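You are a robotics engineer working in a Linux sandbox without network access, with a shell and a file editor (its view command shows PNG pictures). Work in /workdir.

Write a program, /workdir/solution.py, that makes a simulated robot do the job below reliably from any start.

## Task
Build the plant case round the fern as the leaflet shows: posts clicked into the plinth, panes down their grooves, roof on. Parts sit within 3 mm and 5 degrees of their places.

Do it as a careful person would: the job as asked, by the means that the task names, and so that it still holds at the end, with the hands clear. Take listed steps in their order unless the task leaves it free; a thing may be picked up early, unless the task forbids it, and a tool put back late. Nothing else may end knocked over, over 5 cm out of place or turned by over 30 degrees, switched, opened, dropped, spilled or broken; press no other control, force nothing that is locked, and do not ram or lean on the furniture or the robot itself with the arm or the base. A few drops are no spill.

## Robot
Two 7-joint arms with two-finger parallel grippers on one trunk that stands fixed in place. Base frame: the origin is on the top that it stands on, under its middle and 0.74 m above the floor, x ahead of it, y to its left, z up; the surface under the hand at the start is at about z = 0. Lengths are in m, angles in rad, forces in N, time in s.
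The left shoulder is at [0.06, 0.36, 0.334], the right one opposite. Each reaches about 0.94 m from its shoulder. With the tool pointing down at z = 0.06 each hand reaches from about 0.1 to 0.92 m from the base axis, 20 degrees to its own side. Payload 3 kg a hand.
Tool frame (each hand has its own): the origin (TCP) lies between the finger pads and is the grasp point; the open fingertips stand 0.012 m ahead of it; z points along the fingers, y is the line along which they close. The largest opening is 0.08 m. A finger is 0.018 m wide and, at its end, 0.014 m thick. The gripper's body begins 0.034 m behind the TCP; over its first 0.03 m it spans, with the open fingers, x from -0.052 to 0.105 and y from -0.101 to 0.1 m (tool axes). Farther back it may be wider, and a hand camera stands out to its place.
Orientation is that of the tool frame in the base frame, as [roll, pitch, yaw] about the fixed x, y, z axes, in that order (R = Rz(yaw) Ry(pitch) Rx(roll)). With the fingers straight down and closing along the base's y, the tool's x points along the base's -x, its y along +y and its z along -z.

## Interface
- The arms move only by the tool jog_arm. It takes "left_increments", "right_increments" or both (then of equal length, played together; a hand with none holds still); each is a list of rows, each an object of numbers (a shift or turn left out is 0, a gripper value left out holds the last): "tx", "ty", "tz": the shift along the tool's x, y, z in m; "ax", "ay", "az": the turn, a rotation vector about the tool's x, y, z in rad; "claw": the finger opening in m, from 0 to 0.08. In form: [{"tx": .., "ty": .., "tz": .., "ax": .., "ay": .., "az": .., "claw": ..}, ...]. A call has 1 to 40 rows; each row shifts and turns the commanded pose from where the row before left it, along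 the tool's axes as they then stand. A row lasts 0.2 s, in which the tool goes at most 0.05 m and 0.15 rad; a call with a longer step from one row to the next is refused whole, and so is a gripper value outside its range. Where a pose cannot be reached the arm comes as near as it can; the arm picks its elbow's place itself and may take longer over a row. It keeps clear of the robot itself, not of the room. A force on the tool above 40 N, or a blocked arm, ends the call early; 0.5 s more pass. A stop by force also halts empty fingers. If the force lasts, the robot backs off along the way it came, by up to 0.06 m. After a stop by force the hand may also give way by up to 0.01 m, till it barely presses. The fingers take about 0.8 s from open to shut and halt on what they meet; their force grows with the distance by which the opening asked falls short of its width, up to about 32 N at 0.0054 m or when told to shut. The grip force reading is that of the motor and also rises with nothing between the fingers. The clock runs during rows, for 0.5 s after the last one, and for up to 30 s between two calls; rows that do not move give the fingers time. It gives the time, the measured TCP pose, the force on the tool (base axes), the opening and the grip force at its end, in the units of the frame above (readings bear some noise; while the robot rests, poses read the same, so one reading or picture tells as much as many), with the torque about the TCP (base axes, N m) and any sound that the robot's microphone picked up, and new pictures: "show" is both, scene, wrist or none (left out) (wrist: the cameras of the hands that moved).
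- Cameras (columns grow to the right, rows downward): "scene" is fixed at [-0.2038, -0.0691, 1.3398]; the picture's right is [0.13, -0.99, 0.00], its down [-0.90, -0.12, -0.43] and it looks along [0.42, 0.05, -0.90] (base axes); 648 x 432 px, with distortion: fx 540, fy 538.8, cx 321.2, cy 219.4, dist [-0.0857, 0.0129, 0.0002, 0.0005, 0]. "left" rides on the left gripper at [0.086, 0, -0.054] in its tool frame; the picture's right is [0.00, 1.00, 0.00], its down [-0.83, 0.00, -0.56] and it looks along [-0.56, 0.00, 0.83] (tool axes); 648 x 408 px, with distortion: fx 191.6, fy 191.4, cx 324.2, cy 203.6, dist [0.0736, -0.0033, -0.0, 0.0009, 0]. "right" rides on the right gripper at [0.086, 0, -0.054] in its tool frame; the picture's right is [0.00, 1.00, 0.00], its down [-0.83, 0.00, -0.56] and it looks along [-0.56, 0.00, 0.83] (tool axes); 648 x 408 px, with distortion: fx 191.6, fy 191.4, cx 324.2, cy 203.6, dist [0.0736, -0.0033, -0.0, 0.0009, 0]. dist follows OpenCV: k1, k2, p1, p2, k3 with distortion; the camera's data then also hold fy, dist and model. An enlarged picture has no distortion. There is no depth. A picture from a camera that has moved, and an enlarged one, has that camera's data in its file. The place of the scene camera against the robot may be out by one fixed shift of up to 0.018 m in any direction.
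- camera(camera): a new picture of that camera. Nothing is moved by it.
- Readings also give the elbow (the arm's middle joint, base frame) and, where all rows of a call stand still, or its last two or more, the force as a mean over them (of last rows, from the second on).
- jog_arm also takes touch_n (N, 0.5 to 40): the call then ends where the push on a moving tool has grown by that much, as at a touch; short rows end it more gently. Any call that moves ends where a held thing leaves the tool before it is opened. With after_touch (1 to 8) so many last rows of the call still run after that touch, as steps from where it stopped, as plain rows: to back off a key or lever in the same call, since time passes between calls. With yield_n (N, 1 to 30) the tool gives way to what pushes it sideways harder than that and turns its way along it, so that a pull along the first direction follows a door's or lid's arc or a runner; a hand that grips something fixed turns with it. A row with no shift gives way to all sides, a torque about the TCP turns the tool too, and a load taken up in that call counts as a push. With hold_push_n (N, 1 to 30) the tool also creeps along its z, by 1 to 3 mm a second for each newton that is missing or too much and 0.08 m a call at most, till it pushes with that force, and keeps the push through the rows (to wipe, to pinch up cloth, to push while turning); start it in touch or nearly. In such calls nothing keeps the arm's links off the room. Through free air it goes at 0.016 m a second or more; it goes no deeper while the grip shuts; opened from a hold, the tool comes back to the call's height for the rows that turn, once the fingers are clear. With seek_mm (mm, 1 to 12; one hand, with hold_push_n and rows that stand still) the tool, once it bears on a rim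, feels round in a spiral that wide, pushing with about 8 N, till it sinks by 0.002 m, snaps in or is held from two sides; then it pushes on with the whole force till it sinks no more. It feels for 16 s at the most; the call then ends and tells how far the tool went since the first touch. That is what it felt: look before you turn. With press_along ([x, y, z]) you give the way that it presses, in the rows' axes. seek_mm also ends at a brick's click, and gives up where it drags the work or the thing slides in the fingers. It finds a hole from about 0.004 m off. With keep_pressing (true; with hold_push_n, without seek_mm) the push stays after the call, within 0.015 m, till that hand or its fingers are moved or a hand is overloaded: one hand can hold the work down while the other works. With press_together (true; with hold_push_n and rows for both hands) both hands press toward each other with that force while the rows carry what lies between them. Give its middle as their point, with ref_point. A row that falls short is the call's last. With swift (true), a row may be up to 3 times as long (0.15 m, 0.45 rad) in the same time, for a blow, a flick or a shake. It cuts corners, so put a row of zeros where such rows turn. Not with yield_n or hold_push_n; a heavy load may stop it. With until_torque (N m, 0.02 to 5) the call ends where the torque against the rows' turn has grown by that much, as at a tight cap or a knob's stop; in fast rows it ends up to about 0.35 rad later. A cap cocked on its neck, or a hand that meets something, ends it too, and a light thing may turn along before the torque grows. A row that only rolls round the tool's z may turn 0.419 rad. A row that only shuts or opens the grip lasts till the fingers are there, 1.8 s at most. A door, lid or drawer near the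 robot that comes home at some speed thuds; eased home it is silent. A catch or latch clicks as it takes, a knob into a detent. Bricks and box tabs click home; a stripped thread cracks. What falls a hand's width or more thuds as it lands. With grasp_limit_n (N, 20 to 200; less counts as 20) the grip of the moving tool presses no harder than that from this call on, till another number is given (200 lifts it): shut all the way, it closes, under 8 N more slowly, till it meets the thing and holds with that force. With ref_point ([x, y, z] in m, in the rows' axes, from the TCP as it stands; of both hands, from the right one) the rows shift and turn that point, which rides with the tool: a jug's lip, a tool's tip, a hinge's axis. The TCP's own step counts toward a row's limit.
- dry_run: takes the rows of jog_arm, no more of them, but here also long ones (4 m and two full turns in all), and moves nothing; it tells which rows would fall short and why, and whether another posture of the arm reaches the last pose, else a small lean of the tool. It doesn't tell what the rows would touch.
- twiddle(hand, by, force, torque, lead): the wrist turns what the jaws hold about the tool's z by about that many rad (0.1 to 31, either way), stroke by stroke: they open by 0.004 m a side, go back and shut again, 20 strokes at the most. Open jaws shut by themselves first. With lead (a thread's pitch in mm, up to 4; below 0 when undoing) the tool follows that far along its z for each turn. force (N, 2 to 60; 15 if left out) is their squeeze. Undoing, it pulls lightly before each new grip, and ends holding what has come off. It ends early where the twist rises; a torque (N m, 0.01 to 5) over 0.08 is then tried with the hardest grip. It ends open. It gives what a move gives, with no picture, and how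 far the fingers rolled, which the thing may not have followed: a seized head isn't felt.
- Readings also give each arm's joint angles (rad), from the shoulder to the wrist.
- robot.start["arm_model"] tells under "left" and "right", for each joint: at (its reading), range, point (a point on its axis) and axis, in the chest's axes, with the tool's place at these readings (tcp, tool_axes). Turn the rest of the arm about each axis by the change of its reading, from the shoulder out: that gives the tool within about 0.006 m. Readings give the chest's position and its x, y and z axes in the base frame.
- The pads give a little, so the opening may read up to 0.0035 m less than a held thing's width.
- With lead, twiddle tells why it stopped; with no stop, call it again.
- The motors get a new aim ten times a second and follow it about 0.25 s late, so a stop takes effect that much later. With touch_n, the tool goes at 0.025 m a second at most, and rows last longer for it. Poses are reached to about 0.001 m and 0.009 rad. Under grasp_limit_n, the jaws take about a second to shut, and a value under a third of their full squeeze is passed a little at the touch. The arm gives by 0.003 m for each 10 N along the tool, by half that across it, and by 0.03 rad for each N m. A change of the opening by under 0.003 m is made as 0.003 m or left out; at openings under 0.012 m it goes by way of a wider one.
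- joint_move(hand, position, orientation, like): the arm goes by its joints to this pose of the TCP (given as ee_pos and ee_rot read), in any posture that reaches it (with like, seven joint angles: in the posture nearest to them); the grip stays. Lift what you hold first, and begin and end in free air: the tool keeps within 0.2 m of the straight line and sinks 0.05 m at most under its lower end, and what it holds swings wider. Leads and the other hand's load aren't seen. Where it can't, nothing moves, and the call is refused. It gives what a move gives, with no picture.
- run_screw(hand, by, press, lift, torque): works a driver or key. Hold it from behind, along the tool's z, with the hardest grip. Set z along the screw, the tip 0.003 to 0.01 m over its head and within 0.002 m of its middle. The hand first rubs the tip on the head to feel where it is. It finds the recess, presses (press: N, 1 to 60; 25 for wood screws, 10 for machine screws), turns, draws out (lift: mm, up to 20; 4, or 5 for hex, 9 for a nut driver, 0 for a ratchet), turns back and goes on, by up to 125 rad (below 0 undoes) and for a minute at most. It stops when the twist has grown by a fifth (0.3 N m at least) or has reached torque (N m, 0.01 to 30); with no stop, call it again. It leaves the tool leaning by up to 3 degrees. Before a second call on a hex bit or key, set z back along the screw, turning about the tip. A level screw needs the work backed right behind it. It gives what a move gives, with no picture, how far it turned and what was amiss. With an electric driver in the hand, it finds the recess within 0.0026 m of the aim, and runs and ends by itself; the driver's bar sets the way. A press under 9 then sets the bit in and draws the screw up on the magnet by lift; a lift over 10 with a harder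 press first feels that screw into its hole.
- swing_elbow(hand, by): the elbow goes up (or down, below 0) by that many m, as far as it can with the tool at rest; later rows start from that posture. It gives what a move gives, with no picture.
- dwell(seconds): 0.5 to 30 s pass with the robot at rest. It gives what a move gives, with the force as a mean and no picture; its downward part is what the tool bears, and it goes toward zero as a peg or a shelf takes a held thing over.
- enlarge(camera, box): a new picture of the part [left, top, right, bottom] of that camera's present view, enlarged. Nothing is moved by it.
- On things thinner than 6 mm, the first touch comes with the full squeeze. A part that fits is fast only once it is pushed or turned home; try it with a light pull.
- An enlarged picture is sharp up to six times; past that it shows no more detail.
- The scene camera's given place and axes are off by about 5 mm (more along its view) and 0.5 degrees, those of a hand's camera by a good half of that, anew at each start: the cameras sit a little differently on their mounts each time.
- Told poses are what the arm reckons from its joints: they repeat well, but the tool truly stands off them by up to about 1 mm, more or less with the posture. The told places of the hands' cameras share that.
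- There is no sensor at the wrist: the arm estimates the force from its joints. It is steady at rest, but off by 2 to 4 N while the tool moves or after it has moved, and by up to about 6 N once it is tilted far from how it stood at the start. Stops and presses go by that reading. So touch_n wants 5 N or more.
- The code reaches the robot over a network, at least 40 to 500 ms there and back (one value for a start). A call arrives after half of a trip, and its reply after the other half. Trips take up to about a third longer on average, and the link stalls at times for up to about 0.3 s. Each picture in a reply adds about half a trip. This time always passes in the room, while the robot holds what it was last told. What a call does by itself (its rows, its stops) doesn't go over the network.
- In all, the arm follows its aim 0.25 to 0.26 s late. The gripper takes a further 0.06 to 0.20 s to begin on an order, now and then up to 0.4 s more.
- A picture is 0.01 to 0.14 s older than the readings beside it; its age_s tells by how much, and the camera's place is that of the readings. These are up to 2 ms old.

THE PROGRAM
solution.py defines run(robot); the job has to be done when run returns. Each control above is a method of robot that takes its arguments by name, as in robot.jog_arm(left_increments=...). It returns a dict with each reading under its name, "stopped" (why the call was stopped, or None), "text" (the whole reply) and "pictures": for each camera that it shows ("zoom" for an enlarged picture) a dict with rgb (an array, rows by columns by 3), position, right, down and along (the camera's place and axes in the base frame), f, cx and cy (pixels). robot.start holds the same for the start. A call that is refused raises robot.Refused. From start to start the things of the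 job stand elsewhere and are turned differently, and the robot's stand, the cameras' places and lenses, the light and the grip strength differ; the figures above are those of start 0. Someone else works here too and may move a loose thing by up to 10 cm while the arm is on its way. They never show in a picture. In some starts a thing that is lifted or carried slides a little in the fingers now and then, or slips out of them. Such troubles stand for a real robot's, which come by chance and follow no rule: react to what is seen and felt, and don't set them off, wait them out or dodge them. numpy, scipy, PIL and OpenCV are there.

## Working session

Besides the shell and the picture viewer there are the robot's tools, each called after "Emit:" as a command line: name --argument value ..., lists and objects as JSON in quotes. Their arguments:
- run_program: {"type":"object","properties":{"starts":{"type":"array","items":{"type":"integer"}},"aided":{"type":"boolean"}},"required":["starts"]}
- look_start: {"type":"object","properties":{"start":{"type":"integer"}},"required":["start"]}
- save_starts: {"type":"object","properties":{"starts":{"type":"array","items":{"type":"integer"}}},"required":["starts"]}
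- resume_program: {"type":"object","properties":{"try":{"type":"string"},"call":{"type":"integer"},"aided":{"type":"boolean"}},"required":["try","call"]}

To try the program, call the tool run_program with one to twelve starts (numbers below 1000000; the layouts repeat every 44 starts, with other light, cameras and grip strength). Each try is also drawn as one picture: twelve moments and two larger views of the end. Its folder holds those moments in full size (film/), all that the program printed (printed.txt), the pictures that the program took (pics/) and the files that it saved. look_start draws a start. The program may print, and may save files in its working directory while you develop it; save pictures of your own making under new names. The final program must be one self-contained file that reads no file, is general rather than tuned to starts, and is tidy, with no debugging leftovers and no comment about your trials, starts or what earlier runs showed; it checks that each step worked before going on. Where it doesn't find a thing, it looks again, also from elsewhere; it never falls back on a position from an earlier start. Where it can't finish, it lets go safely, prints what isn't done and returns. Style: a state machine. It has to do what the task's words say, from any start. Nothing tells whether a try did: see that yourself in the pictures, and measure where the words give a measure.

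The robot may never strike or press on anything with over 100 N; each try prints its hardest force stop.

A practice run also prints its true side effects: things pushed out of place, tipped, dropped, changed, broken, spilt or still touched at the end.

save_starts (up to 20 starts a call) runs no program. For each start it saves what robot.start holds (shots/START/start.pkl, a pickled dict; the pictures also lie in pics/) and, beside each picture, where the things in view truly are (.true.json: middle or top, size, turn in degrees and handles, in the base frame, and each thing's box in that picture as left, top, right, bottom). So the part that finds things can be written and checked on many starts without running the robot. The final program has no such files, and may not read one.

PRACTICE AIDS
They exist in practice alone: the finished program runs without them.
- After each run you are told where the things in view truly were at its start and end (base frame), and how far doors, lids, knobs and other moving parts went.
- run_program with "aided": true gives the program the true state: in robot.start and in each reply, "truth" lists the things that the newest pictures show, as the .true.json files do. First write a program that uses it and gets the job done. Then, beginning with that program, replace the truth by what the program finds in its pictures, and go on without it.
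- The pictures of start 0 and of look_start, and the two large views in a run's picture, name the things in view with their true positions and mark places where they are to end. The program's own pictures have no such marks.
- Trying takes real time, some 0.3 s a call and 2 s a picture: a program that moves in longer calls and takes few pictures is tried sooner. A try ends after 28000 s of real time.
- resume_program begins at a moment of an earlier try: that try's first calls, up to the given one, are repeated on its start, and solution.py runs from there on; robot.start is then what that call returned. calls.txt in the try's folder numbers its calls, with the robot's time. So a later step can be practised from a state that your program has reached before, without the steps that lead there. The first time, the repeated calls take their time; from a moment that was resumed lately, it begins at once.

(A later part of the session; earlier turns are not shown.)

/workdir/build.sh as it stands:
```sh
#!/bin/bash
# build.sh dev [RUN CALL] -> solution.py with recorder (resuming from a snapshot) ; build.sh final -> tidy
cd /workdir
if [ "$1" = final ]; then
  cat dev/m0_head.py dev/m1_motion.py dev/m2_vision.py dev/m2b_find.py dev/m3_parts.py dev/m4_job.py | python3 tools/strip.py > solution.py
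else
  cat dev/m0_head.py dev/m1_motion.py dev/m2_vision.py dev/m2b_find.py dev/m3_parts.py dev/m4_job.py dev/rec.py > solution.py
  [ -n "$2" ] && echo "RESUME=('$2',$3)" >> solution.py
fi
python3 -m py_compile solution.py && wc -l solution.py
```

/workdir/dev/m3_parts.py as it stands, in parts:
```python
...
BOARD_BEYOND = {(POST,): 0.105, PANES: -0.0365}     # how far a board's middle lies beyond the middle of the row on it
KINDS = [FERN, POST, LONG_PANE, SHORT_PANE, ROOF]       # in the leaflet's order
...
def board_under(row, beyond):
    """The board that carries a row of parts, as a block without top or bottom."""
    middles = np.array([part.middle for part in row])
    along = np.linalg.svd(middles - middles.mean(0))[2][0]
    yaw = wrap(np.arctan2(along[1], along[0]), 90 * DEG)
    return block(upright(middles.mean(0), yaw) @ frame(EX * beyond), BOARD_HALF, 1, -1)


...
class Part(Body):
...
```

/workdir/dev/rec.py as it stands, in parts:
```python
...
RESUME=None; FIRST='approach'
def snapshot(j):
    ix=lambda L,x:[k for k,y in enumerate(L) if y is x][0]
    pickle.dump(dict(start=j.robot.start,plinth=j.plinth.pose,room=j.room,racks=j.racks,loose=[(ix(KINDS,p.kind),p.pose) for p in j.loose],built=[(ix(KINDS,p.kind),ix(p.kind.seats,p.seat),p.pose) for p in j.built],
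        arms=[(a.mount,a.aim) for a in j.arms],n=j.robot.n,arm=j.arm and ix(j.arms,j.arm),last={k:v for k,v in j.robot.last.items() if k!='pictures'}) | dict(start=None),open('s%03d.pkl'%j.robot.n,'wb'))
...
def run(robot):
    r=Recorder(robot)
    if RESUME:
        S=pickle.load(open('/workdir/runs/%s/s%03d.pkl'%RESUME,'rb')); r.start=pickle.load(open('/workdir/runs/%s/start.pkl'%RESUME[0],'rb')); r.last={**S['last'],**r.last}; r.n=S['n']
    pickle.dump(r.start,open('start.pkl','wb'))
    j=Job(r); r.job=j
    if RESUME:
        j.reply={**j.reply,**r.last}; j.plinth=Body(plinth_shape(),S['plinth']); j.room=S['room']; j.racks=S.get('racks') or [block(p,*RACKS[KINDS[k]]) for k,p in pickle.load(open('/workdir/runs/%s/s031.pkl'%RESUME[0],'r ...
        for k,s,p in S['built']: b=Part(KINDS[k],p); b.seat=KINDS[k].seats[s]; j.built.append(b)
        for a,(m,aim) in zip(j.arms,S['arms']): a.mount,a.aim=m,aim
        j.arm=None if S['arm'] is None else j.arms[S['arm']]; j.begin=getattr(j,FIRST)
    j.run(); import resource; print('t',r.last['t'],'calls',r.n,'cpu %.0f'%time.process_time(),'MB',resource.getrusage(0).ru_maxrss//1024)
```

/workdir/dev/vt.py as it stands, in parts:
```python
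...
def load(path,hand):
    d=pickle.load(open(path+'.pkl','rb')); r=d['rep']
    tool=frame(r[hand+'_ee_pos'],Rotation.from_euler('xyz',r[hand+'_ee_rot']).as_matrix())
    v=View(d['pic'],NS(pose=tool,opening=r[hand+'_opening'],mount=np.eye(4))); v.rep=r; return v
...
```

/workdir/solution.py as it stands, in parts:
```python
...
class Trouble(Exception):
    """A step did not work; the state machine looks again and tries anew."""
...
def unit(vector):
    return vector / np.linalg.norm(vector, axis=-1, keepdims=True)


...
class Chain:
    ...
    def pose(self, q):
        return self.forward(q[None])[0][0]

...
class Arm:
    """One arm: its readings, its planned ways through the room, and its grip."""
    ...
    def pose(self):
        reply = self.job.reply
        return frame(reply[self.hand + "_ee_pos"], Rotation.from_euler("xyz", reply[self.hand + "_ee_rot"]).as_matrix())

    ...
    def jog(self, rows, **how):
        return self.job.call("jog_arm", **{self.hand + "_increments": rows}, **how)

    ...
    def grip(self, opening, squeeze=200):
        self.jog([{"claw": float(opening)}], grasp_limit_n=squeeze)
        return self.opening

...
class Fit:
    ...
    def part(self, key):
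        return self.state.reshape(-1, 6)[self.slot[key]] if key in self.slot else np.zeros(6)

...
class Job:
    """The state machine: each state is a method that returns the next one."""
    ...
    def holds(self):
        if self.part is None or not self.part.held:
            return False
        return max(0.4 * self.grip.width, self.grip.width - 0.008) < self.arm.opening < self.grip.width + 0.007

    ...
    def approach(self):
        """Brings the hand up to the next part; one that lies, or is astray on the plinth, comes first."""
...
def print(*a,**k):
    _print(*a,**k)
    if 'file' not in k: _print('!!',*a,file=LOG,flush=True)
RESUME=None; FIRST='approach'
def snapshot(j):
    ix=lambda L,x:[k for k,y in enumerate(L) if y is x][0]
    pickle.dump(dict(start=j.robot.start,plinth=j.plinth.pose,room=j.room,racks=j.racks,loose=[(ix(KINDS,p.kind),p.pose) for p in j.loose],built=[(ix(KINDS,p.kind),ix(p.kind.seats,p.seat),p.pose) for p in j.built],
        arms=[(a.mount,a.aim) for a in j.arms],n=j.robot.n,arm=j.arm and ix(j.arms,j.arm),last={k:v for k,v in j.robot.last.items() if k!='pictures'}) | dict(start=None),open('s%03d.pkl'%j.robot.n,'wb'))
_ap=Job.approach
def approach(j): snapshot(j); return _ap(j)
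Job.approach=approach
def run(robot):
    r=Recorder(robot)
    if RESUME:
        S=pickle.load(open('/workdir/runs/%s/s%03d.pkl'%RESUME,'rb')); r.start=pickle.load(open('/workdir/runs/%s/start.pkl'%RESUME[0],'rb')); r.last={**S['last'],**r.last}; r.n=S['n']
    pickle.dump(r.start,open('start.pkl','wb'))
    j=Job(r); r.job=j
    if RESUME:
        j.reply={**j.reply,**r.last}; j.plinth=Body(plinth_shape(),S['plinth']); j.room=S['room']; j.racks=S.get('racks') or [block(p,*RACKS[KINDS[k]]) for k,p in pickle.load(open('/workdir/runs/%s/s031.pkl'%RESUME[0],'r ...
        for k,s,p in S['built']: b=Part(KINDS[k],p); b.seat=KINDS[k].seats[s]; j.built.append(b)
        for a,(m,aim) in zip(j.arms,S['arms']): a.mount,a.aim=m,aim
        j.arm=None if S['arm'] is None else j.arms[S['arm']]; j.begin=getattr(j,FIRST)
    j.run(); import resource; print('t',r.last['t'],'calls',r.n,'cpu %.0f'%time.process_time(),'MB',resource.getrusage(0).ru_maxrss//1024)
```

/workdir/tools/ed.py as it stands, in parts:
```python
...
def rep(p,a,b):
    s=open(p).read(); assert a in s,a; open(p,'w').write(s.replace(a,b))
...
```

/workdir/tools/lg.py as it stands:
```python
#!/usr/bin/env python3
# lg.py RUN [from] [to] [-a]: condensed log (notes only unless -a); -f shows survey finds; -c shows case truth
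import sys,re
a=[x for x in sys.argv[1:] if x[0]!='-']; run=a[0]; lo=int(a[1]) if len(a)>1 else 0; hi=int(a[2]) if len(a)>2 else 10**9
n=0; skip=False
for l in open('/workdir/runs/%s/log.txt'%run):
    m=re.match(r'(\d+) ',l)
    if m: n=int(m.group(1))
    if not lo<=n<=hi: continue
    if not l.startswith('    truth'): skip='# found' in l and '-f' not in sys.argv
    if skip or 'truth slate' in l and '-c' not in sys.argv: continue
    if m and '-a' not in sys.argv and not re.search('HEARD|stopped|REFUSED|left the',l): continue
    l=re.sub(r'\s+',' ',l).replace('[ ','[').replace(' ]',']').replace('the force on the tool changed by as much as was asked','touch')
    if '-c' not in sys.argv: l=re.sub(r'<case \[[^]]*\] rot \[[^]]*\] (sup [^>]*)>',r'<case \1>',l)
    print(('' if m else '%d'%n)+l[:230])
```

```bash
cd /workdir && cat dev/m0_head.py dev/m1_motion.py
```

```text
"""Builds the plant case round the fern: fern, four posts, long panes, short panes, roof."""
from collections import Counter
from contextlib import suppress
from dataclasses import dataclass
from functools import lru_cache
from itertools import islice, product

import cv2
import numpy as np
from scipy.sparse.csgraph import dijkstra
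from scipy.spatial.transform import Rotation

UP = np.array([0.0, 0.0, 1.0])
EX, EY, EZ = np.eye(3)
DEG = np.pi / 180


class Trouble(Exception):
    """A step did not work; the state machine looks again and tries anew."""


class NoWay(Trouble):
    """An arm has no free way to a posture; it has not moved."""


# ---------------------------------------------------------------- frames

def turn(vector):
    return Rotation.from_rotvec(vector).as_matrix()


def turn_of(matrix):
    return Rotation.from_matrix(matrix).as_rotvec()


def frame(position=(0, 0, 0), rotation=np.eye(3)):
    out = np.eye(4)
    out[:3, :3], out[:3, 3] = rotation, position
    return out


def upright(position, yaw=0.0):
    return frame(position, turn(UP * yaw))


def shifted(pose, by):
    return frame(pose[:3, 3] + by, pose[:3, :3])


def carry(pose, points):
    return np.asarray(points) @ pose[:3, :3].T + pose[:3, 3]


def inverse(pose):
    return frame(-pose[:3, :3].T @ pose[:3, 3], pose[:3, :3].T)


def between(a, b, share):
    spin = turn_of(b[:3, :3] @ a[:3, :3].T)
    return frame(a[:3, 3] + share * (b[:3, 3] - a[:3, 3]), turn(spin * share) @ a[:3, :3])


def gap(a, b):
    """Distance and angle between two poses."""
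    return np.linalg.norm(a[:3, 3] - b[:3, 3]), np.linalg.norm(turn_of(a[:3, :3] @ b[:3, :3].T))


def yaw_of(pose):
    return np.arctan2(pose[1, 0], pose[0, 0])


def lean_of(pose):
    return np.arccos(np.clip(pose[2, 2], -1, 1))


def unit(vector):
    return vector / np.linalg.norm(vector, axis=-1, keepdims=True)


def wrap(angle, period=2 * np.pi):
    return (angle + period / 2) % period - period / 2


def hand_down(position, yaw=0.0, tilt=0.0):
    """Fingers down, closing along y turned by yaw; a tilt lifts the camera's side."""
    return frame(position, turn(UP * yaw) @ np.diag([-1.0, 1.0, -1.0]) @ turn(EY * tilt))


# ---------------------------------------------------------------- kinematics and planning

SIDE_LIMIT = 0.62       # the arms keep within this of the middle, on either side
FRONT_LIMIT = 0.68
JOINT_MARGIN = np.array([0.06, 0.06, 0.06, 0.03, 0.06, 0.06, 0.06])
HOME = np.array([0.0, -0.5, 0.0, 2.3, 0.0, 1.3, 0.0])
PARKED = np.array([0.0, -0.7, 0.0, 1.7, 0.0, 1.5, 0.0])
NO_LOAD = np.zeros((0, 4))
BOARD = 0.009
MOST_SLIDE = 0.028      # a held part may hang lower than it was taken by this much


def block(pose, half, top, bottom=0.0, radius=0.0):
    """An upright obstacle: a rectangle, rounded by a radius, between two heights."""
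    return [pose[0, 3], pose[1, 3], yaw_of(pose), half[0], half[1], radius, bottom, top]


CAMERA_MAST = [block(frame(), (0.09, 0.035), 0.13, radius=0.02),
               block(frame([-0.06, 0, 0]), (0.04, 0.015), 0.4, radius=0.02),
               block(frame([-0.13, 0, 0]), (0.06, 0.015), 1.0, radius=0.02),
               block(frame(), (0.2, 0.15), 1.4, 1.0)]
BEHIND = block(frame([-0.45, 0, 0]), (0.3, 1.0), 0.36)      # no camera sees there, so no hand goes there


def block_distance(points, blocks):
    """Distance of points (..., 3) from the nearest of the blocks."""
    x, y, yaw, half_x, half_y, radius, bottom, top = np.array(blocks).T
    dx, dy, z = points[..., :1] - x, points[..., 1:2] - y, points[..., 2:]
    along = np.abs(dx * np.cos(yaw) + dy * np.sin(yaw)) - half_x
    across = np.abs(dy * np.cos(yaw) - dx * np.sin(yaw)) - half_y
    side = np.hypot(np.maximum(along, 0), np.maximum(across, 0)) - radius
    height = np.maximum(z - top, bottom - z)
    inside = np.minimum(np.maximum(side + np.minimum(np.maximum(along, across), 0), height), 0)
    return (np.hypot(np.maximum(side, 0), np.maximum(height, 0)) + inside).min(-1)


def hand_balls(opening):
    """Balls (x, y, z, radius) in the tool frame that cover the gripper; the first four are the fingers."""
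    balls = [(0, side * (opening / 2 + out), z, radius) for out, z, radius in ((0.006, 0.003, 0.01), (0.015, -0.02, 0.014))
             for side in (-1, 1)]
    balls += [(0, y, z, 0.025) for y in np.linspace(-0.08, 0.08, 7) for z in (-0.056, -0.09, -0.125)]
    balls += [(x, y, -0.042, 0.009) for x in (-0.012, 0.012) for y in np.linspace(-0.094, 0.094, 11)]
    balls += [(0.086, 0, -0.06, 0.022), (0.05, 0, -0.08, 0.014), (-0.037, 0, -0.072, 0.025), (0, 0, -0.145, 0.048)]
    return np.array(balls)


HAND_OUTLINE = np.array([(0, -0.08, -0.09, 0.065), (0, 0, -0.09, 0.065), (0, 0.08, -0.09, 0.065), (0.086, 0, -0.06, 0.062)])


class Chain:
    """Kinematics of one arm, for many postures at once."""

    def __init__(self, start, hand):
        model = start["arm_model"][hand]
        chest = frame(start["chest position"], np.array(start["chest axes"]).T)
        self.zero = np.array(model["at"])
        self.low, self.high = np.array(model["range"]).T + [JOINT_MARGIN, -JOINT_MARGIN]
        self.points = carry(chest, model["point"])
        self.axes = unit(np.array(model["axis"]) @ chest[:3, :3].T)
        self.tool = frame(carry(chest, model["tcp"]), turn(turn_of(chest[:3, :3] @ np.array(model["tool_axes"]).T)))
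        self.skew = np.array([np.cross(np.eye(3), axis) for axis in self.axes])
        shoulder, _, upper, elbow, wrist, _, flange = self.points
        forearm = self.axes[4] * np.sign(self.axes[4] @ (wrist - elbow))
        balls = [(2, shoulder + share * (upper - shoulder), 0.065) for share in (0.55, 0.8)]
        balls += [(2, elbow + side * 0.05 * self.axes[3], 0.07) for side in (-1, 1)]
        balls += [(4, wrist - back * forearm, 0.065) for back in (0.36, 0.28, 0.2)]
        balls += [(4, wrist - back * forearm + side * 0.06 * self.axes[5], 0.055)
                  for back in (0.12, 0.0) for side in (-1, 1)]
        balls += [(5, wrist, 0.06), (5, flange, 0.06), (5, flange - 0.035 * self.tool[:3, 2], 0.05)]
        self.ball_link, self.ball_at, self.ball_radius = (np.array(column) for column in zip(*balls))
        self.column = block(frame(shoulder), (0, 0), shoulder[2] + 0.07, radius=0.101)

    def links(self, q):
        """How each link is turned and shifted against the model's own posture."""
        rot, shift = np.eye(3)[None], np.zeros((1, 3))
        rots, shifts = [], []
        for k, skew in enumerate(self.skew):
            angle = (q[:, k] - self.zero[k])[:, None, None]
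            joint = np.eye(3) + np.sin(angle) * skew + (1 - np.cos(angle)) * (skew @ skew)
            shift = shift + (rot @ (self.points[k] - joint @ self.points[k])[..., None])[..., 0]
            rot = rot @ joint
            rots.append(rot)
            shifts.append(shift)
        return np.stack(rots, 1), np.stack(shifts, 1)

    def forward(self, q):
        """Tool poses and Jacobians."""
        rots, shifts = self.links(q)
        poses = np.tile(np.eye(4), (len(q), 1, 1))
        poses[:, :3, :3] = rots[:, 6] @ self.tool[:3, :3]
        poses[:, :3, 3] = rots[:, 6] @ self.tool[:3, 3] + shifts[:, 6]
        axes = (rots @ self.axes[..., None])[..., 0]
        levers = poses[:, None, :3, 3] - (rots @ self.points[..., None])[..., 0] - shifts
        return poses, np.concatenate([np.cross(axes, levers), axes], 2).transpose(0, 2, 1)

    def pose(self, q):
        return self.forward(q[None])[0][0]

    def solve(self, q, goals, rounds, bounded=True):
        """Least joint motion from q to the goals: the postures, and which of them got there."""
        q = q.copy()
        for _ in range(rounds + 1):
            poses, jacobian = self.forward(q)
            error = np.hstack([goals[..., :3, 3] - poses[:, :3, 3],
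                               turn_of(goals[..., :3, :3] @ poses[:, :3, :3].transpose(0, 2, 1))])
            step = self.least_step(jacobian, error)
            if bounded:
                free = ~(((q <= self.low) & (step < 0)) | ((q >= self.high) & (step > 0)))
                step = self.least_step(jacobian * free[:, None], error)
            q += step / np.maximum(1, np.abs(step).max(1, keepdims=True) / 0.5)
            if bounded:
                q = np.clip(q, self.low, self.high)
        return q, np.linalg.norm(error, axis=1) < 1e-3

    @staticmethod
    def least_step(jacobian, error):
        transposed = jacobian.transpose(0, 2, 1)
        return (transposed @ np.linalg.solve(jacobian @ transposed + 1e-4 * np.eye(6), error[..., None]))[..., 0]

    def balls(self, q, on_tool):
        """Middles (postures, balls, 3) and radii of the arm's balls, then of those on the tool."""
        link = np.r_[self.ball_link, np.full(len(on_tool), 6)]
        at = np.vstack([self.ball_at, carry(self.tool, on_tool[:, :3])])
        rots, shifts = self.links(q)
        return (rots[:, link] @ at[..., None])[..., 0] + shifts[:, link], np.r_[self.ball_radius, on_tool[:, 3]]

    def untwisted(self, q):
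        """The shoulder holds the upper arm in the same place in two ways: takes the one that is twisted less."""
        mirrored = q * [1, -1, 1, 1, 1, 1, 1]
        mirrored[:, [0, 2]] = wrap(q[:, [0, 2]] + np.pi)
        return np.where(np.abs(q[:, [0, 2]]).sum(1, keepdims=True) > np.pi, np.clip(mirrored, self.low, self.high), q)

    def slack(self, q):
        return np.minimum(q - self.low, self.high - q)


class Arm:
    """One arm: its readings, its planned ways through the room, and its grip."""

    def __init__(self, job, hand):
        self.job, self.hand = job, hand
        self.chain = Chain(job.reply, hand)
        self.aim = self.pose            # the commanded pose
        self.mount = np.eye(4)          # how the camera truly sits, against its told place
        self.load = NO_LOAD
        self.random = np.random.default_rng(0)

    @property
    def pose(self):
        reply = self.job.reply
        return frame(reply[self.hand + "_ee_pos"], Rotation.from_euler("xyz", reply[self.hand + "_ee_rot"]).as_matrix())

    @property
    def posture(self):
        return np.array(self.job.reply[self.hand + "_joint angles"])

    @property
    def opening(self):
        return self.job.reply[self.hand + "_opening"]

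    def clearance(self, q, blocks, opening=None, load=None, their_posture=None):
        """For each posture, the least free space round the arm, the hand and what it holds."""
        other, links = self.job.other(self), len(self.chain.ball_link)
        tool = np.vstack([hand_balls(self.opening if opening is None else opening), self.load if load is None else load])
        at, radius = self.chain.balls(q, tool)
        floor = np.full(len(radius), BOARD)
        floor[links:links + 4] = -0.003
        free = np.minimum(block_distance(at, blocks + CAMERA_MAST + [BEHIND, other.chain.column]), at[..., 2] - floor)
        free = np.minimum(free, np.minimum(SIDE_LIMIT + self.outward(at[..., 1]), FRONT_LIMIT - at[..., 0]))
        free[:, 7:] = np.minimum(free[:, 7:], block_distance(at[:, 7:], [self.chain.column]))
        free -= radius
        free[:, :links] -= 0.01
        their_posture = other.posture if their_posture is None else their_posture
        their_at, their_radius = other.chain.balls(their_posture[None], np.vstack([HAND_OUTLINE, other.load[::7]]))
        coarse = np.r_[np.arange(links), links + np.array([0, 5, 14, 23, 47]), len(radius) - 1]
        apart = np.linalg.norm(at[:, coarse, None] - their_at, axis=-1) - radius[coarse, None] - their_radius
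        folded = np.linalg.norm(at[:, coarse[11:], None] - at[:, None, :2], axis=-1) - radius[coarse[11:], None] - radius[:2]
        return np.minimum(free.min(1), np.minimum(apart.min((1, 2)) - 0.03, folded.min((1, 2))))

    def room_along(self, poses, blocks, load=None):
        """The least free space round the arm while the tool moves straight through these poses."""
        postures = [self.posture]
        for a, b in zip([self.pose] + poses, poses):
            for share in (0.25, 0.5, 0.75, 1.0):
                q, good = self.chain.solve(postures[-1][None], between(a, b, share)[None], 5, bounded=False)
                if not good[0] or self.chain.slack(q).min() < -0.025:
                    return -1.0
                postures.append(q[0])
        return self.clearance(np.array(postures[1:]), blocks, load=load).min()

    @staticmethod
    def outward(y):
        """The wall stands on the right; the left has a little more room."""
        return np.minimum(y, 0.1 - y)

    def postures(self, ways, blocks, opening=None, load=None, near=None, tries=24, room=0.002):
        """For each way (tool poses joined by straight moves): the cost and the best posture at its last pose."""
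        count = len(ways)
        seeds = HOME + self.random.normal(size=(count, tries, 7)) * [0.6, 0.4, 0.8, 0.3, 1.0, 0.4, 1.5]
        near = self.posture if near is None else near
        seeds[:, 0] = near
        owner = np.repeat(np.arange(count), tries)
        starts = np.array([way[0] for way in ways])[owner]
        q = self.chain.solve(np.clip(seeds.reshape(-1, 7), self.chain.low, self.chain.high), starts, 26)[0]
        q, good = self.chain.solve(self.chain.untwisted(q), starts, 3)
        q, owner = q[good], owner[good]
        strain, free = np.zeros(len(q)), np.ones(len(q))
        stages = [(0, 0.0)] + [(leg, share) for leg in range(1, len(ways[0])) for share in (0.25, 0.5, 0.75, 1.0)]
        for leg, share in stages:
            if not len(q):
                break
            if leg:
                goals = np.array([between(way[leg - 1], way[leg], share) for way in ways])
                q, good = self.chain.solve(q, goals[owner], 3, bounded=False)
                free[~good] = -1
            slack = self.chain.slack(q)
            strain = np.maximum(strain, (np.maximum(0, 1 - slack / [0.4, 0.3, 0.4, 0.15, 0.4, 0.3, 0.4]) ** 2).sum(1))
            free = np.minimum(free, self.clearance(q, blocks, opening, load, PARKED))
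            keep = (free > room) & (slack.min(1) > -0.005)
            q, owner, strain, free = q[keep], owner[keep], strain[keep], free[keep]
        cost = (1.5 * strain + 3 * np.maximum(0, 1 - free / 0.025) ** 2 + 0.15 * np.linalg.norm(q - near, axis=1)
                + 0.3 * np.linalg.norm((q - HOME)[:, [0, 2, 4]], axis=1))
        costs, best = np.full(count, np.inf), np.zeros((count, 7))
        for k in np.argsort(-cost):
            costs[owner[k]], best[owner[k]] = cost[k], q[k]
        return costs, best

    def choose(self, ways, blocks, extra=0.0, **how):
        """The cheapest of the ways: its index and the posture at its last pose."""
        for tries in (24, 96):
            costs, best = self.postures(ways, blocks, tries=tries, **how)
            k = int(np.argmin(costs + extra))
            if np.isfinite(costs[k]):
                return k, best[k]
        raise Trouble("the %s arm has no free posture for this" % self.hand)

    def vias(self, ends, count, blocks, room):
        """Free postures to go by: some above either end, the others round the line between them."""
        near = np.repeat(ends, count // 4, 0)
        raised = self.chain.forward(near)[0]
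        rise = self.random.uniform(0.02, 0.25, (len(near), 1))
        raised[:, :3, 3] += rise * (UP + self.random.normal(size=(len(near), 3)) * [0.35, 0.35, 0])
        spread = self.random.uniform(0.1, 0.7, (count, 1))
        vias = ends[0] + self.random.uniform(0.1, 0.9, (count, 1)) * (ends[1] - ends[0])
        vias += (self.random.normal(size=vias.shape) + [0, -0.7, 0, -0.7, 0, 0.3, 0]) * spread
        vias = np.clip(np.vstack([self.chain.solve(near, raised, 8)[0], vias]), self.chain.low, self.chain.high)
        return vias[self.clearance(vias, blocks) > 0.75 * room]

    def route(self, goal, blocks):
        """Postures to go through, straight in the joints, that keep the arm and its load clear."""
        nodes = np.array([self.posture, goal])
        for count, room in ((0, 0.02), (90, 0.02), (240, 0.02), (240, 0.01)):
            nodes = np.vstack([nodes, self.vias(nodes[:2], count, blocks, room)]) if count else nodes
            needs = np.minimum(self.clearance(nodes, blocks) - 0.003, room)

            @lru_cache(None)
            def free(a, b):
                share = np.linspace(0, 1, int(np.abs(nodes[b] - nodes[a]).max() / 0.04) + 6)
                need = np.minimum(room, np.minimum(needs[a] + 5 * room * share, needs[b] + 5 * room * (1 - share)))
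                return all((self.clearance(nodes[a] + share[some, None] * (nodes[b] - nodes[a]), blocks) > need[some]).all()
                           for some in (slice(2, None, 5), slice(None)))

            lengths = np.linalg.norm(nodes[:, None] - nodes, axis=2) + 0.3
            for _ in range(1 + 3 * count):
                onward, path = dijkstra(lengths, indices=1, return_predecessors=True)[1], [0]
                while path[-1] != 1:
                    path.append(onward[path[-1]])
                blocked = [leg for leg in zip(path, path[1:]) if not free(*leg)]
                if not blocked:
                    return nodes[path[1:]]
                for a, b in blocked:
                    lengths[a, b] = lengths[b, a] = 1e3
        raise NoWay("the %s arm has no free way" % self.hand)

    def travel(self, goal, blocks):
        """Goes to a posture along a checked route, in pieces in which the tool keeps near a straight line."""
        for end in self.route(goal, blocks):
            start = self.posture
            pieces = 1
            while not self.nearly_straight(start, end, pieces):
                pieces += 1
            for k in range(1, pieces + 1):
                self.swing(start + (end - start) * k / pieces)

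    def swing(self, q):
        """One joint move. A refused one is made in halves, and a short one in rows."""
        start, pose = self.posture, self.chain.pose(q)
        try:
            stopped = self.job.call("joint_move", hand=self.hand, position=pose[:3, 3].tolist(), like=q.tolist(),
                                    orientation=Rotation.from_matrix(pose[:3, :3]).as_euler("xyz").tolist())["stopped"]
            self.aim = pose
        except self.job.robot.Refused:
            if np.abs(q - start).max() < 0.35:
                stopped = not self.move(pose)
            else:
                self.swing((start + q) / 2)
                if np.abs(q - self.posture).max() < 0.9 * np.abs(q - start).max():
                    return self.swing(q)
                stopped = True
        if stopped or gap(self.pose, pose)[0] > 0.01:
            self.aim = self.pose
            raise Trouble("the %s arm was stopped on its way" % self.hand)

    def nearly_straight(self, start, end, pieces):
        share = np.linspace(0, 1, 2 * pieces + 1)[:, None]
        path = self.chain.forward(start + share * (end - start))[0][:, :3, 3]
        bulge = path[1::2] - (path[:-1:2] + path[2::2]) / 2
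        return np.linalg.norm(bulge, axis=1).max() < 0.12 and bulge[:, 2].min() > -0.03

    def jog(self, rows, **how):
        return self.job.call("jog_arm", **{self.hand + "_increments": rows}, **how)

    def move(self, goal, step=0.03, **how):
        """Moves the tool straight to a pose; tells whether it got there."""
        start = self.aim
        distance, angle = gap(start, goal)
        count = int(min(40, max(1, np.ceil(distance / step), np.ceil(angle / 0.12))))
        rows = []
        for k in range(count):
            change = inverse(between(start, goal, k / count)) @ between(start, goal, (k + 1) / count)
            values = np.r_[change[:3, 3], turn_of(change[:3, :3])].round(6)
            rows.append(dict(zip(("tx", "ty", "tz", "ax", "ay", "az"), values.tolist())))
        self.aim = goal
        stopped = self.jog(rows, **how)["stopped"]
        if stopped:
            line = goal[:3, 3] - start[:3, 3]
            self.aim = between(start, goal, (self.pose - start)[:3, 3] @ line / max(line @ line, 1e-8))
        distance, angle = gap(self.pose, self.aim)
        if distance > 0.006 or angle > 0.05:
            self.aim = self.pose
            return False
        return not stopped

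    def lift(self, height, step=0.02, **how):
        return self.move(shifted(self.aim, UP * height), step, **how)

    def steer(self, held, target):
        """Brings a pose that rides with the tool to above a target, and slowly down; tells whether it met nothing."""
        above = target[:3, 3] + UP * np.clip((self.pose @ held - target)[2, 3], 0, MOST_SLIDE)
        spin = target[:3, :3] @ (self.pose @ held)[:3, :3].T
        if np.linalg.norm(turn_of(spin)) < 0.007:       # the joints stick, so tiny turns are left out
            spin = np.eye(3)
        return (self.move(frame(above, spin @ (self.aim @ held)[:3, :3]) @ inverse(held), 0.02, touch_n=12)
                and self.move(frame(target[:3, 3] - self.pose[:3, :3] @ held[:3, 3], self.aim[:3, :3]), 0.003, touch_n=10))

    def settle(self, held, target):
        """The arm stands a little off its aim: shifts the aim till the readings show the pose over the target."""
        for _ in range(3):
            miss = (target - self.pose @ held)[:3, 3] * [1, 1, 0]
            if np.linalg.norm(miss) > 0.0003:
                self.move(shifted(self.aim, np.clip(miss, -0.002, 0.002)))

    def grip(self, opening, squeeze=200):
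        self.jog([{"claw": float(opening)}], grasp_limit_n=squeeze)
        return self.opening
```

```bash
cd /workdir && cat tools/ed.py && python3 - <<'E'
exec(open('tools/ed.py').read())
rep(R,"room=j.room,racks=j.racks,","room=j.room,racks=j.racks,boards=j.boards,")
rep(R,"        for k,s,p in S['built']:","""        j.boards=S.get('boards') or [board_under([Part(KINDS[k],p) for k,p in pickle.load(open('/workdir/runs/%s/s031.pkl'%RESUME[0],'rb'))['loose'] if KINDS[k] in kinds],beyond) for kinds,beyond in BOARD_BEYOND.items()]
        for k,s,p in S['built']:""")
E
ls runs/025_start0/s*.pkl runs/025_start2/s*.pkl; python3 tools/lg.py 025_start0 85 120 | cut -c1-230
```

```text
def sub(p,a,b,new):
    s=open(p).read(); i=s.index(a); j=s.index(b,i) if b else len(s); open(p,'w').write(s[:i]+new+s[j:])
def rep(p,a,b):
    s=open(p).read(); assert a in s,a; open(p,'w').write(s.replace(a,b))
H='/workdir/dev/m0_head.py'; M='/workdir/dev/m1_motion.py'; V='/workdir/dev/m2_vision.py'; F='/workdir/dev/m2b_find.py'; J='/workdir/dev/m4_job.py'; P='/workdir/dev/m3_parts.py'; R='/workdir/dev/rec.py'
runs/025_start0/s031.pkl
runs/025_start0/s059.pkl
runs/025_start0/s079.pkl
runs/025_start0/s114.pkl
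runs/025_start0/s133.pkl
runs/025_start0/s148.pkl
runs/025_start0/start.pkl
runs/025_start2/s031.pkl
runs/025_start2/s055.pkl
runs/025_start2/s081.pkl
runs/025_start2/s105.pkl
runs/025_start2/s139.pkl
runs/025_start2/s169.pkl
runs/025_start2/s202.pkl
runs/025_start2/s208.pkl
runs/025_start2/s228.pkl
runs/025_start2/s256.pkl
runs/025_start2/s277.pkl
runs/025_start2/s285.pkl
runs/025_start2/s305.pkl
runs/025_start2/s326.pkl
runs/025_start2/s347.pkl
runs/025_start2/s368.pkl
runs/025_start2/s389.pkl
runs/025_start2/s392.pkl
runs/025_start2/start.pkl
86 # sight <post [240.2 209.5 11.1] rot [0.11 0.3 -93.23] sup 0.66/0> 
86 truth corner post [0.239, 0.21, 0.087] yaw -93.0 tilt 0 mine-true [1. -0.9 -0.9] yaw -93.2 tilt 0.3 
92 carry_over joi right t 191.8 [0.355, 0.1106, 0.203] [3.03, -0.236, 0.737] F [-0.6, -0.7, 0.4] o 0.0 {'e': '-69.8 104.6 -96.2'} stopped (right hand): the held thing left the tool 
92!! carry_over: the right arm was stopped on its way 
114 # case <case sup 0.32/60> 0.7008 
114 # case <case sup 0.33/60> 0.7005 
114 # plan post left 8.1038 [-11. 0. 28.] rot [-0. 90. 0.] 
120 # sight <post [341. 130.8 15.] rot [-85.47 80.45 -76.91] sup 0.54/0> 
120 truth corner post [0.413, 0.143, 0.018] yaw 81.0 tilt 90 mine-true [2.1 -0.9 -2.] yaw -76.9 tilt 89.2 
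```

```bash
cd /workdir && python3 - <<'E'
exec(open('tools/ed.py').read())
rep(R,"RESUME=None; FIRST='approach'","""RESUME=None; FIRST='approach'; DROP=None; UNTIL=None
_sw=Arm.swing
def swing(a,q):
    j=a.job; D=j.__dict__.get('drop')
    if D and j.holds() and j.part.kind.name==D['kind'] and sum(b.kind is j.part.kind for b in j.built)==D['nth'] and not D.get('done'):
        D['done']=True
        p0=a.pose; _sw(a,a.posture+(q-a.posture)*D['frac']); v=a.pose[:3,:3].T@unit(a.pose[:3,3]-p0[:3,3])*0.012
        c=min(.08,j.grip.width+.016); a.jog([dict(tx=v[0],ty=v[1],tz=v[2],claw=c) for c in (c,c,c,c)]); a.aim=a.pose; a.grip(0.0)
        raise Trouble('dropped by the test')
    _sw(a,q)
Arm.swing=swing""")
rep(R,"def approach(j): snapshot(j); return _ap(j)","""def approach(j):
    snapshot(j)
    if UNTIL and len(j.built)>=(UNTIL if UNTIL>0 else j.until): print('enough'); return None
    return _ap(j)""")
rep(R,"    j=Job(r); r.job=j\n","""    j=Job(r); r.job=j
    if DROP:
        g=np.random.default_rng(int(abs(sum(r.start['left_ee_pos']))*1e4)+int(r.start['pictures']['scene']['rgb'].sum())%1000); K=[k for k in KINDS if k.name==DROP][0]
        j.drop=dict(kind=DROP,nth=int(g.integers(min(2,len(K.seats)))),frac=g.uniform(.2,.7)); j.until=sum(len(k.seats) for k in KINDS[:KINDS.index(K)])+j.drop['nth']+1; print(j.drop)
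""")
E
./build.sh dev 025_start0 114 && echo "FIRST='survey'; UNTIL=3; MOST_TROUBLES=6" >> solution.py; python3 tools/lg.py 025_start0 1 85 | grep -c check
```

```text
1884 solution.py
2
```

Emit:
resume_program --try "025_start0" --call 114 --aided true

```text
start 0: the program ran to its end; ended at 371 s after 57 calls; force stops 0; side effects: none; picture: runs/026_start0/film.png
truly, at the start (base frame, m): slate plinth middle [0.354, -0.064, 0.015], turned -98.0 degrees; potted button fern middle [0.302, -0.24, 0.06], turned -35.0 degrees; long pane middle [0.489, -0.375, 0.075], turned -90.0 degrees; short pane middle [0.324, -0.375, 0.075], turned -90.0 degrees; short pane middle [0.379, -0.375, 0.075], turned -90.0 degrees; long pane middle [0.434, -0.375, 0.075], turned -90.0 degrees; hipped roof middle [0.471, 0.279, 0.047], turned -99.0 degrees; corner post middle [0.247, 0.35, 0.087], turned -93.0 degrees; corner post middle [0.243, 0.28, 0.087], turned -93.0 degrees; corner post middle [0.239, 0.21, 0.087], turned -93.0 degrees; corner post middle [0.235, 0.14, 0.087], turned -93.0 degrees; case leaflet middle [0.64, -0.07, 0.133], turned -90.0 degrees; potted snake plant middle [0.652, 0.485, 0.289], turned 90.0 degrees; right case parts board middle [0.37, -0.375, 0.019], turned -90.0 degrees; left case parts board middle [0.346, 0.239, 0.014], turned -93.0 degrees; yellow cloth middle [0.447, 0.548, 0.025], its own corners [[0.515, 0.613, 0.001], [0.461, 0.528, 0.001], [0.366, 0.416, 0.001], [0.409, 0.641, 0.004]], 25% lying open
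truly, at the end (base frame, m): slate plinth middle [0.354, -0.064, 0.015], turned -99.0 degrees; potted button fern middle [0.354, -0.063, 0.073], turned -119.0 degrees; long pane middle [0.489, -0.375, 0.075], turned -90.0 degrees; short pane middle [0.324, -0.375, 0.075], turned -90.0 degrees; short pane middle [0.379, -0.375, 0.075], turned -90.0 degrees; long pane middle [0.434, -0.375, 0.075], turned -90.0 degrees; hipped roof middle [0.471, 0.28, 0.047], turned -99.0 degrees; corner post middle [0.247, 0.35, 0.087], turned -93.0 degrees; corner post middle [0.243, 0.28, 0.087], turned -93.0 degrees; corner post middle [0.351, 0.149, 0.018], turned 96.0 degrees; corner post middle [0.402, -0.152, 0.082], turned 172.0 degrees
the post has to be taken in another way
the post has to be taken in another way
the post has to be taken in another way
the post has to be taken in another way
the post has to be taken in another way
sight: the post has to be taken in another way
not done: post, post, post, long pane, long pane, short pane, short pane, roof
t 371.0 calls 171 cpu 40 MB 374
```

```bash
cd /workdir && python3 tools/lg.py 026_start0 114 175 -a | cut -c1-210 | head -70
```

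```text
115 survey joi right t 232.6 [0.3916, -0.2414, 0.5305] [3.012, -0.071, -3.091] F [-0.3, -0.2, -0.1] o 0.04 {'e': '0.5 -0.8 0.3'} 
116 survey joi right t 235.0 [0.3924, -0.3598, 0.7928] [3.14, 0.639, -3.14] F [0.9, -0.1, 0.8] o 0.04 {'e': '-0.0 -0.1 0.3'} 
117 survey joi left t 237.6 [0.3399, 0.3296, 0.3396] [-3.138, -0.382, -3.14] F [0.2, -1.9, 1.5] o 0.0396 {'e': '-0.1 -0.4 -0.4'} 
118 survey camera {'camera': 'left'} 
119 survey joi left t 240.0 [0.4603, 0.2494, 0.3594] [3.14, -0.663, -3.138] F [1.7, -1.0, 0.8] o 0.0396 {'e': '0.3 -0.6 -0.6'} 
120 survey camera {'camera': 'left'} 
121 survey joi left t 242.2 [0.3301, 0.0591, 0.3397] [3.136, -0.258, -3.138] F [0.7, -1.7, 1.2] o 0.0396 {'e': '0.1 -0.9 -0.3'} 
122 survey camera {'camera': 'left'} 
123 survey joi left t 244.8 [0.3918, 0.361, 0.7924] [-3.141, 0.64, 3.138] F [1.8, 0.5, 1.4] o 0.0396 {'e': '-0.3 0.8 -0.1'} 
124 survey joi right t 247.9 [0.3407, -0.3303, 0.3398] [-3.14, -0.386, 3.137] F [0.0, 2.3, 0.5] o 0.04 {'e': '0.7 -0.3 -0.2'} 
125 survey camera {'camera': 'right'} 
126 survey joi right t 250.4 [0.4603, -0.2497, 0.3599] [-3.14, -0.66, 3.138] F [-0.2, 1.2, -1.0] o 0.04 {'e': '0.3 0.3 -0.1'} 
127 survey camera {'camera': 'right'} 
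128 survey joi right t 252.8 [0.3302, -0.0597, 0.3404] [-3.14, -0.263, -3.14] F [-0.8, 0.3, -0.1] o 0.04 {'e': '0.2 0.3 0.4'} 
129 survey camera {'camera': 'right'} 
129 # case <case sup 0.38/73> 0.6904 
129 # case <case sup 0.38/73> 0.6907 
129 # plan post right 6.0678 [-5. 0. 80.] rot [-0. 90. 0.] 
130 approach jog right t 270.4 [0.3303, -0.0598, 0.3403] [3.141, -0.263, -3.14] F [-0.7, 0.3, -0.2] o 0.04 {'e': '0.3 0.2 0.3'} 
131 approach joi right t 272.9 [0.4176, 0.1457, 0.0852] [3.14, 0.002, -3.0] F [1.1, 0.8, 0.2] o 0.04 {'e': '0.4 0.1 0.1'} 
132 sight enlarge {'camera': 'right', 'box': [151, 64, 481, 272]} 
132 # sight <post [503.1 156.3 16.6] rot [180. 89.92 8.52] sup 0.50/0> 
132 truth corner post [0.413, 0.143, 0.018] yaw 81.0 tilt 90 mine-true [15.9 2.2 -1.5] yaw 8.5 tilt 90.1 
132!! the post has to be taken in another way 
132 # plan post left 4.5500 [5. 0. 125.] rot [0. -90. 0.] 
133 approach jog left t 278.5 [0.3922, 0.3595, 0.7919] [-3.14, 0.642, -3.138] F [1.7, -0.9, 1.1] o 0.0396 {'e': '0.1 -0.7 -0.6'} 
134 approach joi right t 281.3 [0.6031, -0.0929, 0.4906] [3.103, 0.323, -3.107] F [-0.7, -0.6, 0.4] o 0.04 {'e': '0.4 1.1 -0.6'} 
135 approach joi right t 284.1 [0.3934, -0.3592, 0.7915] [3.14, 0.639, 3.14] F [-0.3, -1.6, -0.4] o 0.04 {'e': '1.0 0.5 -1.0'} 
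136 approach joi left t 286.0 [0.5596, 0.2119, 0.4344] [-3.083, 0.321, -3.039] F [0.5, 0.9, 2.8] o 0.0396 {'e': '-0.1 0.0 -0.7'} 
137 approach joi left t 287.9 [0.3794, 0.1376, 0.0908] [3.14, 0.002, -2.993] F [0.4, -0.9, 1.0] o 0.0396 {'e': '-0.0 -0.2 -0.7'} 
138 sight enlarge {'camera': 'left', 'box': [202, 158, 443, 309]} 
138 # sight <post [338.6 132.4 18.1] rot [-8.58 90. 0.] sup 0.57/0> 
138 truth corner post [0.413, 0.143, 0.018] yaw 81.0 tilt 90 mine-true [-0.2 0.6 0.1] yaw 180.0 tilt 90.0 
138!! the post has to be taken in another way 
138 # plan post left 3.9729 [-5. 0. 80.] rot [-0. 90. 0.] 
139 approach jog left t 292.6 [0.3797, 0.1376, 0.0909] [3.14, 0.0, -2.993] F [0.0, -1.2, 1.0] o 0.0396 {'e': '0.3 -0.2 -0.6'} 
140 approach joi left t 293.8 [0.4181, 0.1441, 0.0926] [3.14, -0.002, -2.995] F [1.8, -1.2, 1.1] o 0.0396 {'e': '0.3 -0.3 -0.5'} 
141 sight enlarge {'camera': 'left', 'box': [157, 69, 488, 277]} 
141 # sight <post [338.6 132.5 18.3] rot [-8.59 90. 0.] sup 0.55/0> 
141 truth corner post [0.413, 0.143, 0.018] yaw 81.0 tilt 90 mine-true [-0.2 0.7 0.3] yaw 180.0 tilt 90.0 
142 sight jog left t 295.6 [0.4179, 0.1441, 0.0925] [3.14, 0.0, -2.993] F [1.8, -1.4, 1.1] o 0.0396 {'touch_n': 10, 'e': '0.2 -0.3 -0.8'} 
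143 take jog left t 299.4 [0.4176, 0.1442, 0.0222] [3.14, 0.0, -2.993] F [1.9, -1.3, 2.0] o 0.0396 {'touch_n': 8, 'e': '-0.1 -0.2 -1.1'} 
144 take jog left t 301.0 [0.4176, 0.1442, 0.0223] [3.14, 0.0, -2.993] F [2.0, -1.5, 2.0] o 0.0174 {'e': '-0.1 -0.2 -1.0'} 
145 take jog left t 302.6 [0.4176, 0.144, 0.0726] [3.14, 0.0, -2.993] F [-0.1, 0.0, -1.0] o 0.0174 {'e': '-0.1 -0.4 -0.7'} 
145 # plan post left 9.7370 [-7.8 0. 126.] rot [180. 45. 180.] 
146 lay_aside joi left t 309.2 [0.3538, 0.146, 0.0724] [3.136, -0.002, 2.36] F [0.7, -0.4, -0.1] o 0.0174 {'e': '0.3 -0.5 -0.6'} 
147 lay_aside jog left t 311.2 [0.3534, 0.1456, 0.0429] [3.142, 0.004, 2.353] F [-0.1, -1.4, -0.5] o 0.0174 {'touch_n': 10, 'e': '-0.1 -0.9 -0.1'} 
148 lay_aside jog left t 313.4 [0.3537, 0.146, 0.0223] [3.142, 0.004, 2.353] F [0.5, -2.1, 1.6] o 0.0174 {'touch_n': 5, 'e': '0.2 -0.5 10.9'} stopped in row 7 (left hand): touch 
149 lay_aside jog left t 314.8 [0.3537, 0.146, 0.0222] [3.142, 0.004, 2.353] F [0.7, -2.3, 1.2] o 0.0405 {'e': '0.2 -0.5 -0.1'} 
150 lay_aside jog left t 316.4 [0.3532, 0.1464, 0.0919] [-3.14, 0.004, 2.353] F [0.9, -0.3, 0.0] o 0.0405 {'e': '-0.3 -0.1 -0.4'} 
150 # plan post left 9.8126 [-7.8 0. 126.] rot [180. 45. 180.] 
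151 approach jog left t 318.7 [0.3534, 0.1463, 0.0918] [-3.14, 0.004, 2.353] F [0.9, -0.3, 0.0] o 0.0405 {'e': '-0.1 -0.2 -0.5'} 
152 approach joi left t 321.2 [0.3857, 0.113, 0.0946] [-3.138, -0.783, 2.349] F [0.4, -1.5, 2.4] o 0.0405 {'e': '-0.4 -0.4 -0.5'} 
153 sight enlarge {'camera': 'left', 'box': [171, 118, 476, 309]} 
153 # sight <post [413.1 85.7 18.7] rot [-0. 89.95 134.85] sup 0.64/0> 
153 truth corner post [0.351, 0.149, 0.018] yaw 96.0 tilt 90 mine-true [9.2 -10.1 0.8] yaw 134.8 tilt 90.0 
153!! the post has to be taken in another way 
153 # plan post right 3.9433 [5. 0. 80.] rot [0. -90. 0.] 
154 approach jog right t 325.9 [0.3931, -0.3593, 0.7915] [3.14, 0.639, 3.14] F [-0.4, -1.4, -0.3] o 0.04 {'e': '0.7 0.4 -1.0'} 
155 approach joi left t 327.9 [0.5456, 0.2053, 0.4394] [3.026, -0.084, 2.812] F [0.7, -0.2, -0.1] o 0.0405 {'e': '-0.3 0.3 0.1'} 
156 approach joi left t 330.6 [0.3944, 0.3594, 0.792] [-3.138, 0.641, -3.14] F [1.5, -1.3, 1.3] o 0.0405 {'e': '2.3 -0.8 -0.5'} 
157 approach joi right t 332.9 [0.5648, -0.0557, 0.4835] [2.836, 0.122, 2.759] F [-1.0, 0.3, -0.1] o 0.04 {'e': '0.9 0.7 -0.4'} 
158 approach joi right t 335.8 [0.3572, 0.1425, 0.0938] [-3.14, 0.0, 2.354] F [-0.8, -0.4, -1.6] o 0.04 {'e': '0.5 0.0 0.0'} 
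159 sight enlarge {'camera': 'right', 'box': [163, 85, 471, 279]} 
159 # sight <post [299.1 202.4 18.4] rot [45.29 90. 0.] sup 0.68/0> 
159 truth corner post [0.351, 0.149, 0.018] yaw 96.0 tilt 90 mine-true [0.9 0.1 0.4] yaw 180.0 tilt 90.0 
159!! the post has to be taken in another way 
159 # plan post right 10.1235 [-7.8 0. 126.] rot [180. 45. 180.] 
160 approach jog right t 339.1 [0.3575, 0.1423, 0.094] [-3.14, 0.0, 2.353] F [-0.7, 0.0, -1.5] o 0.04 {'e': '0.8 -0.2 0.2'} 
161 approach joi right t 341.3 [0.3883, 0.1132, 0.0972] [-3.142, -0.784, 2.351] F [-2.6, 2.1, 0.4] o 0.04 {'e': '0.5 0.3 0.9'} 
```

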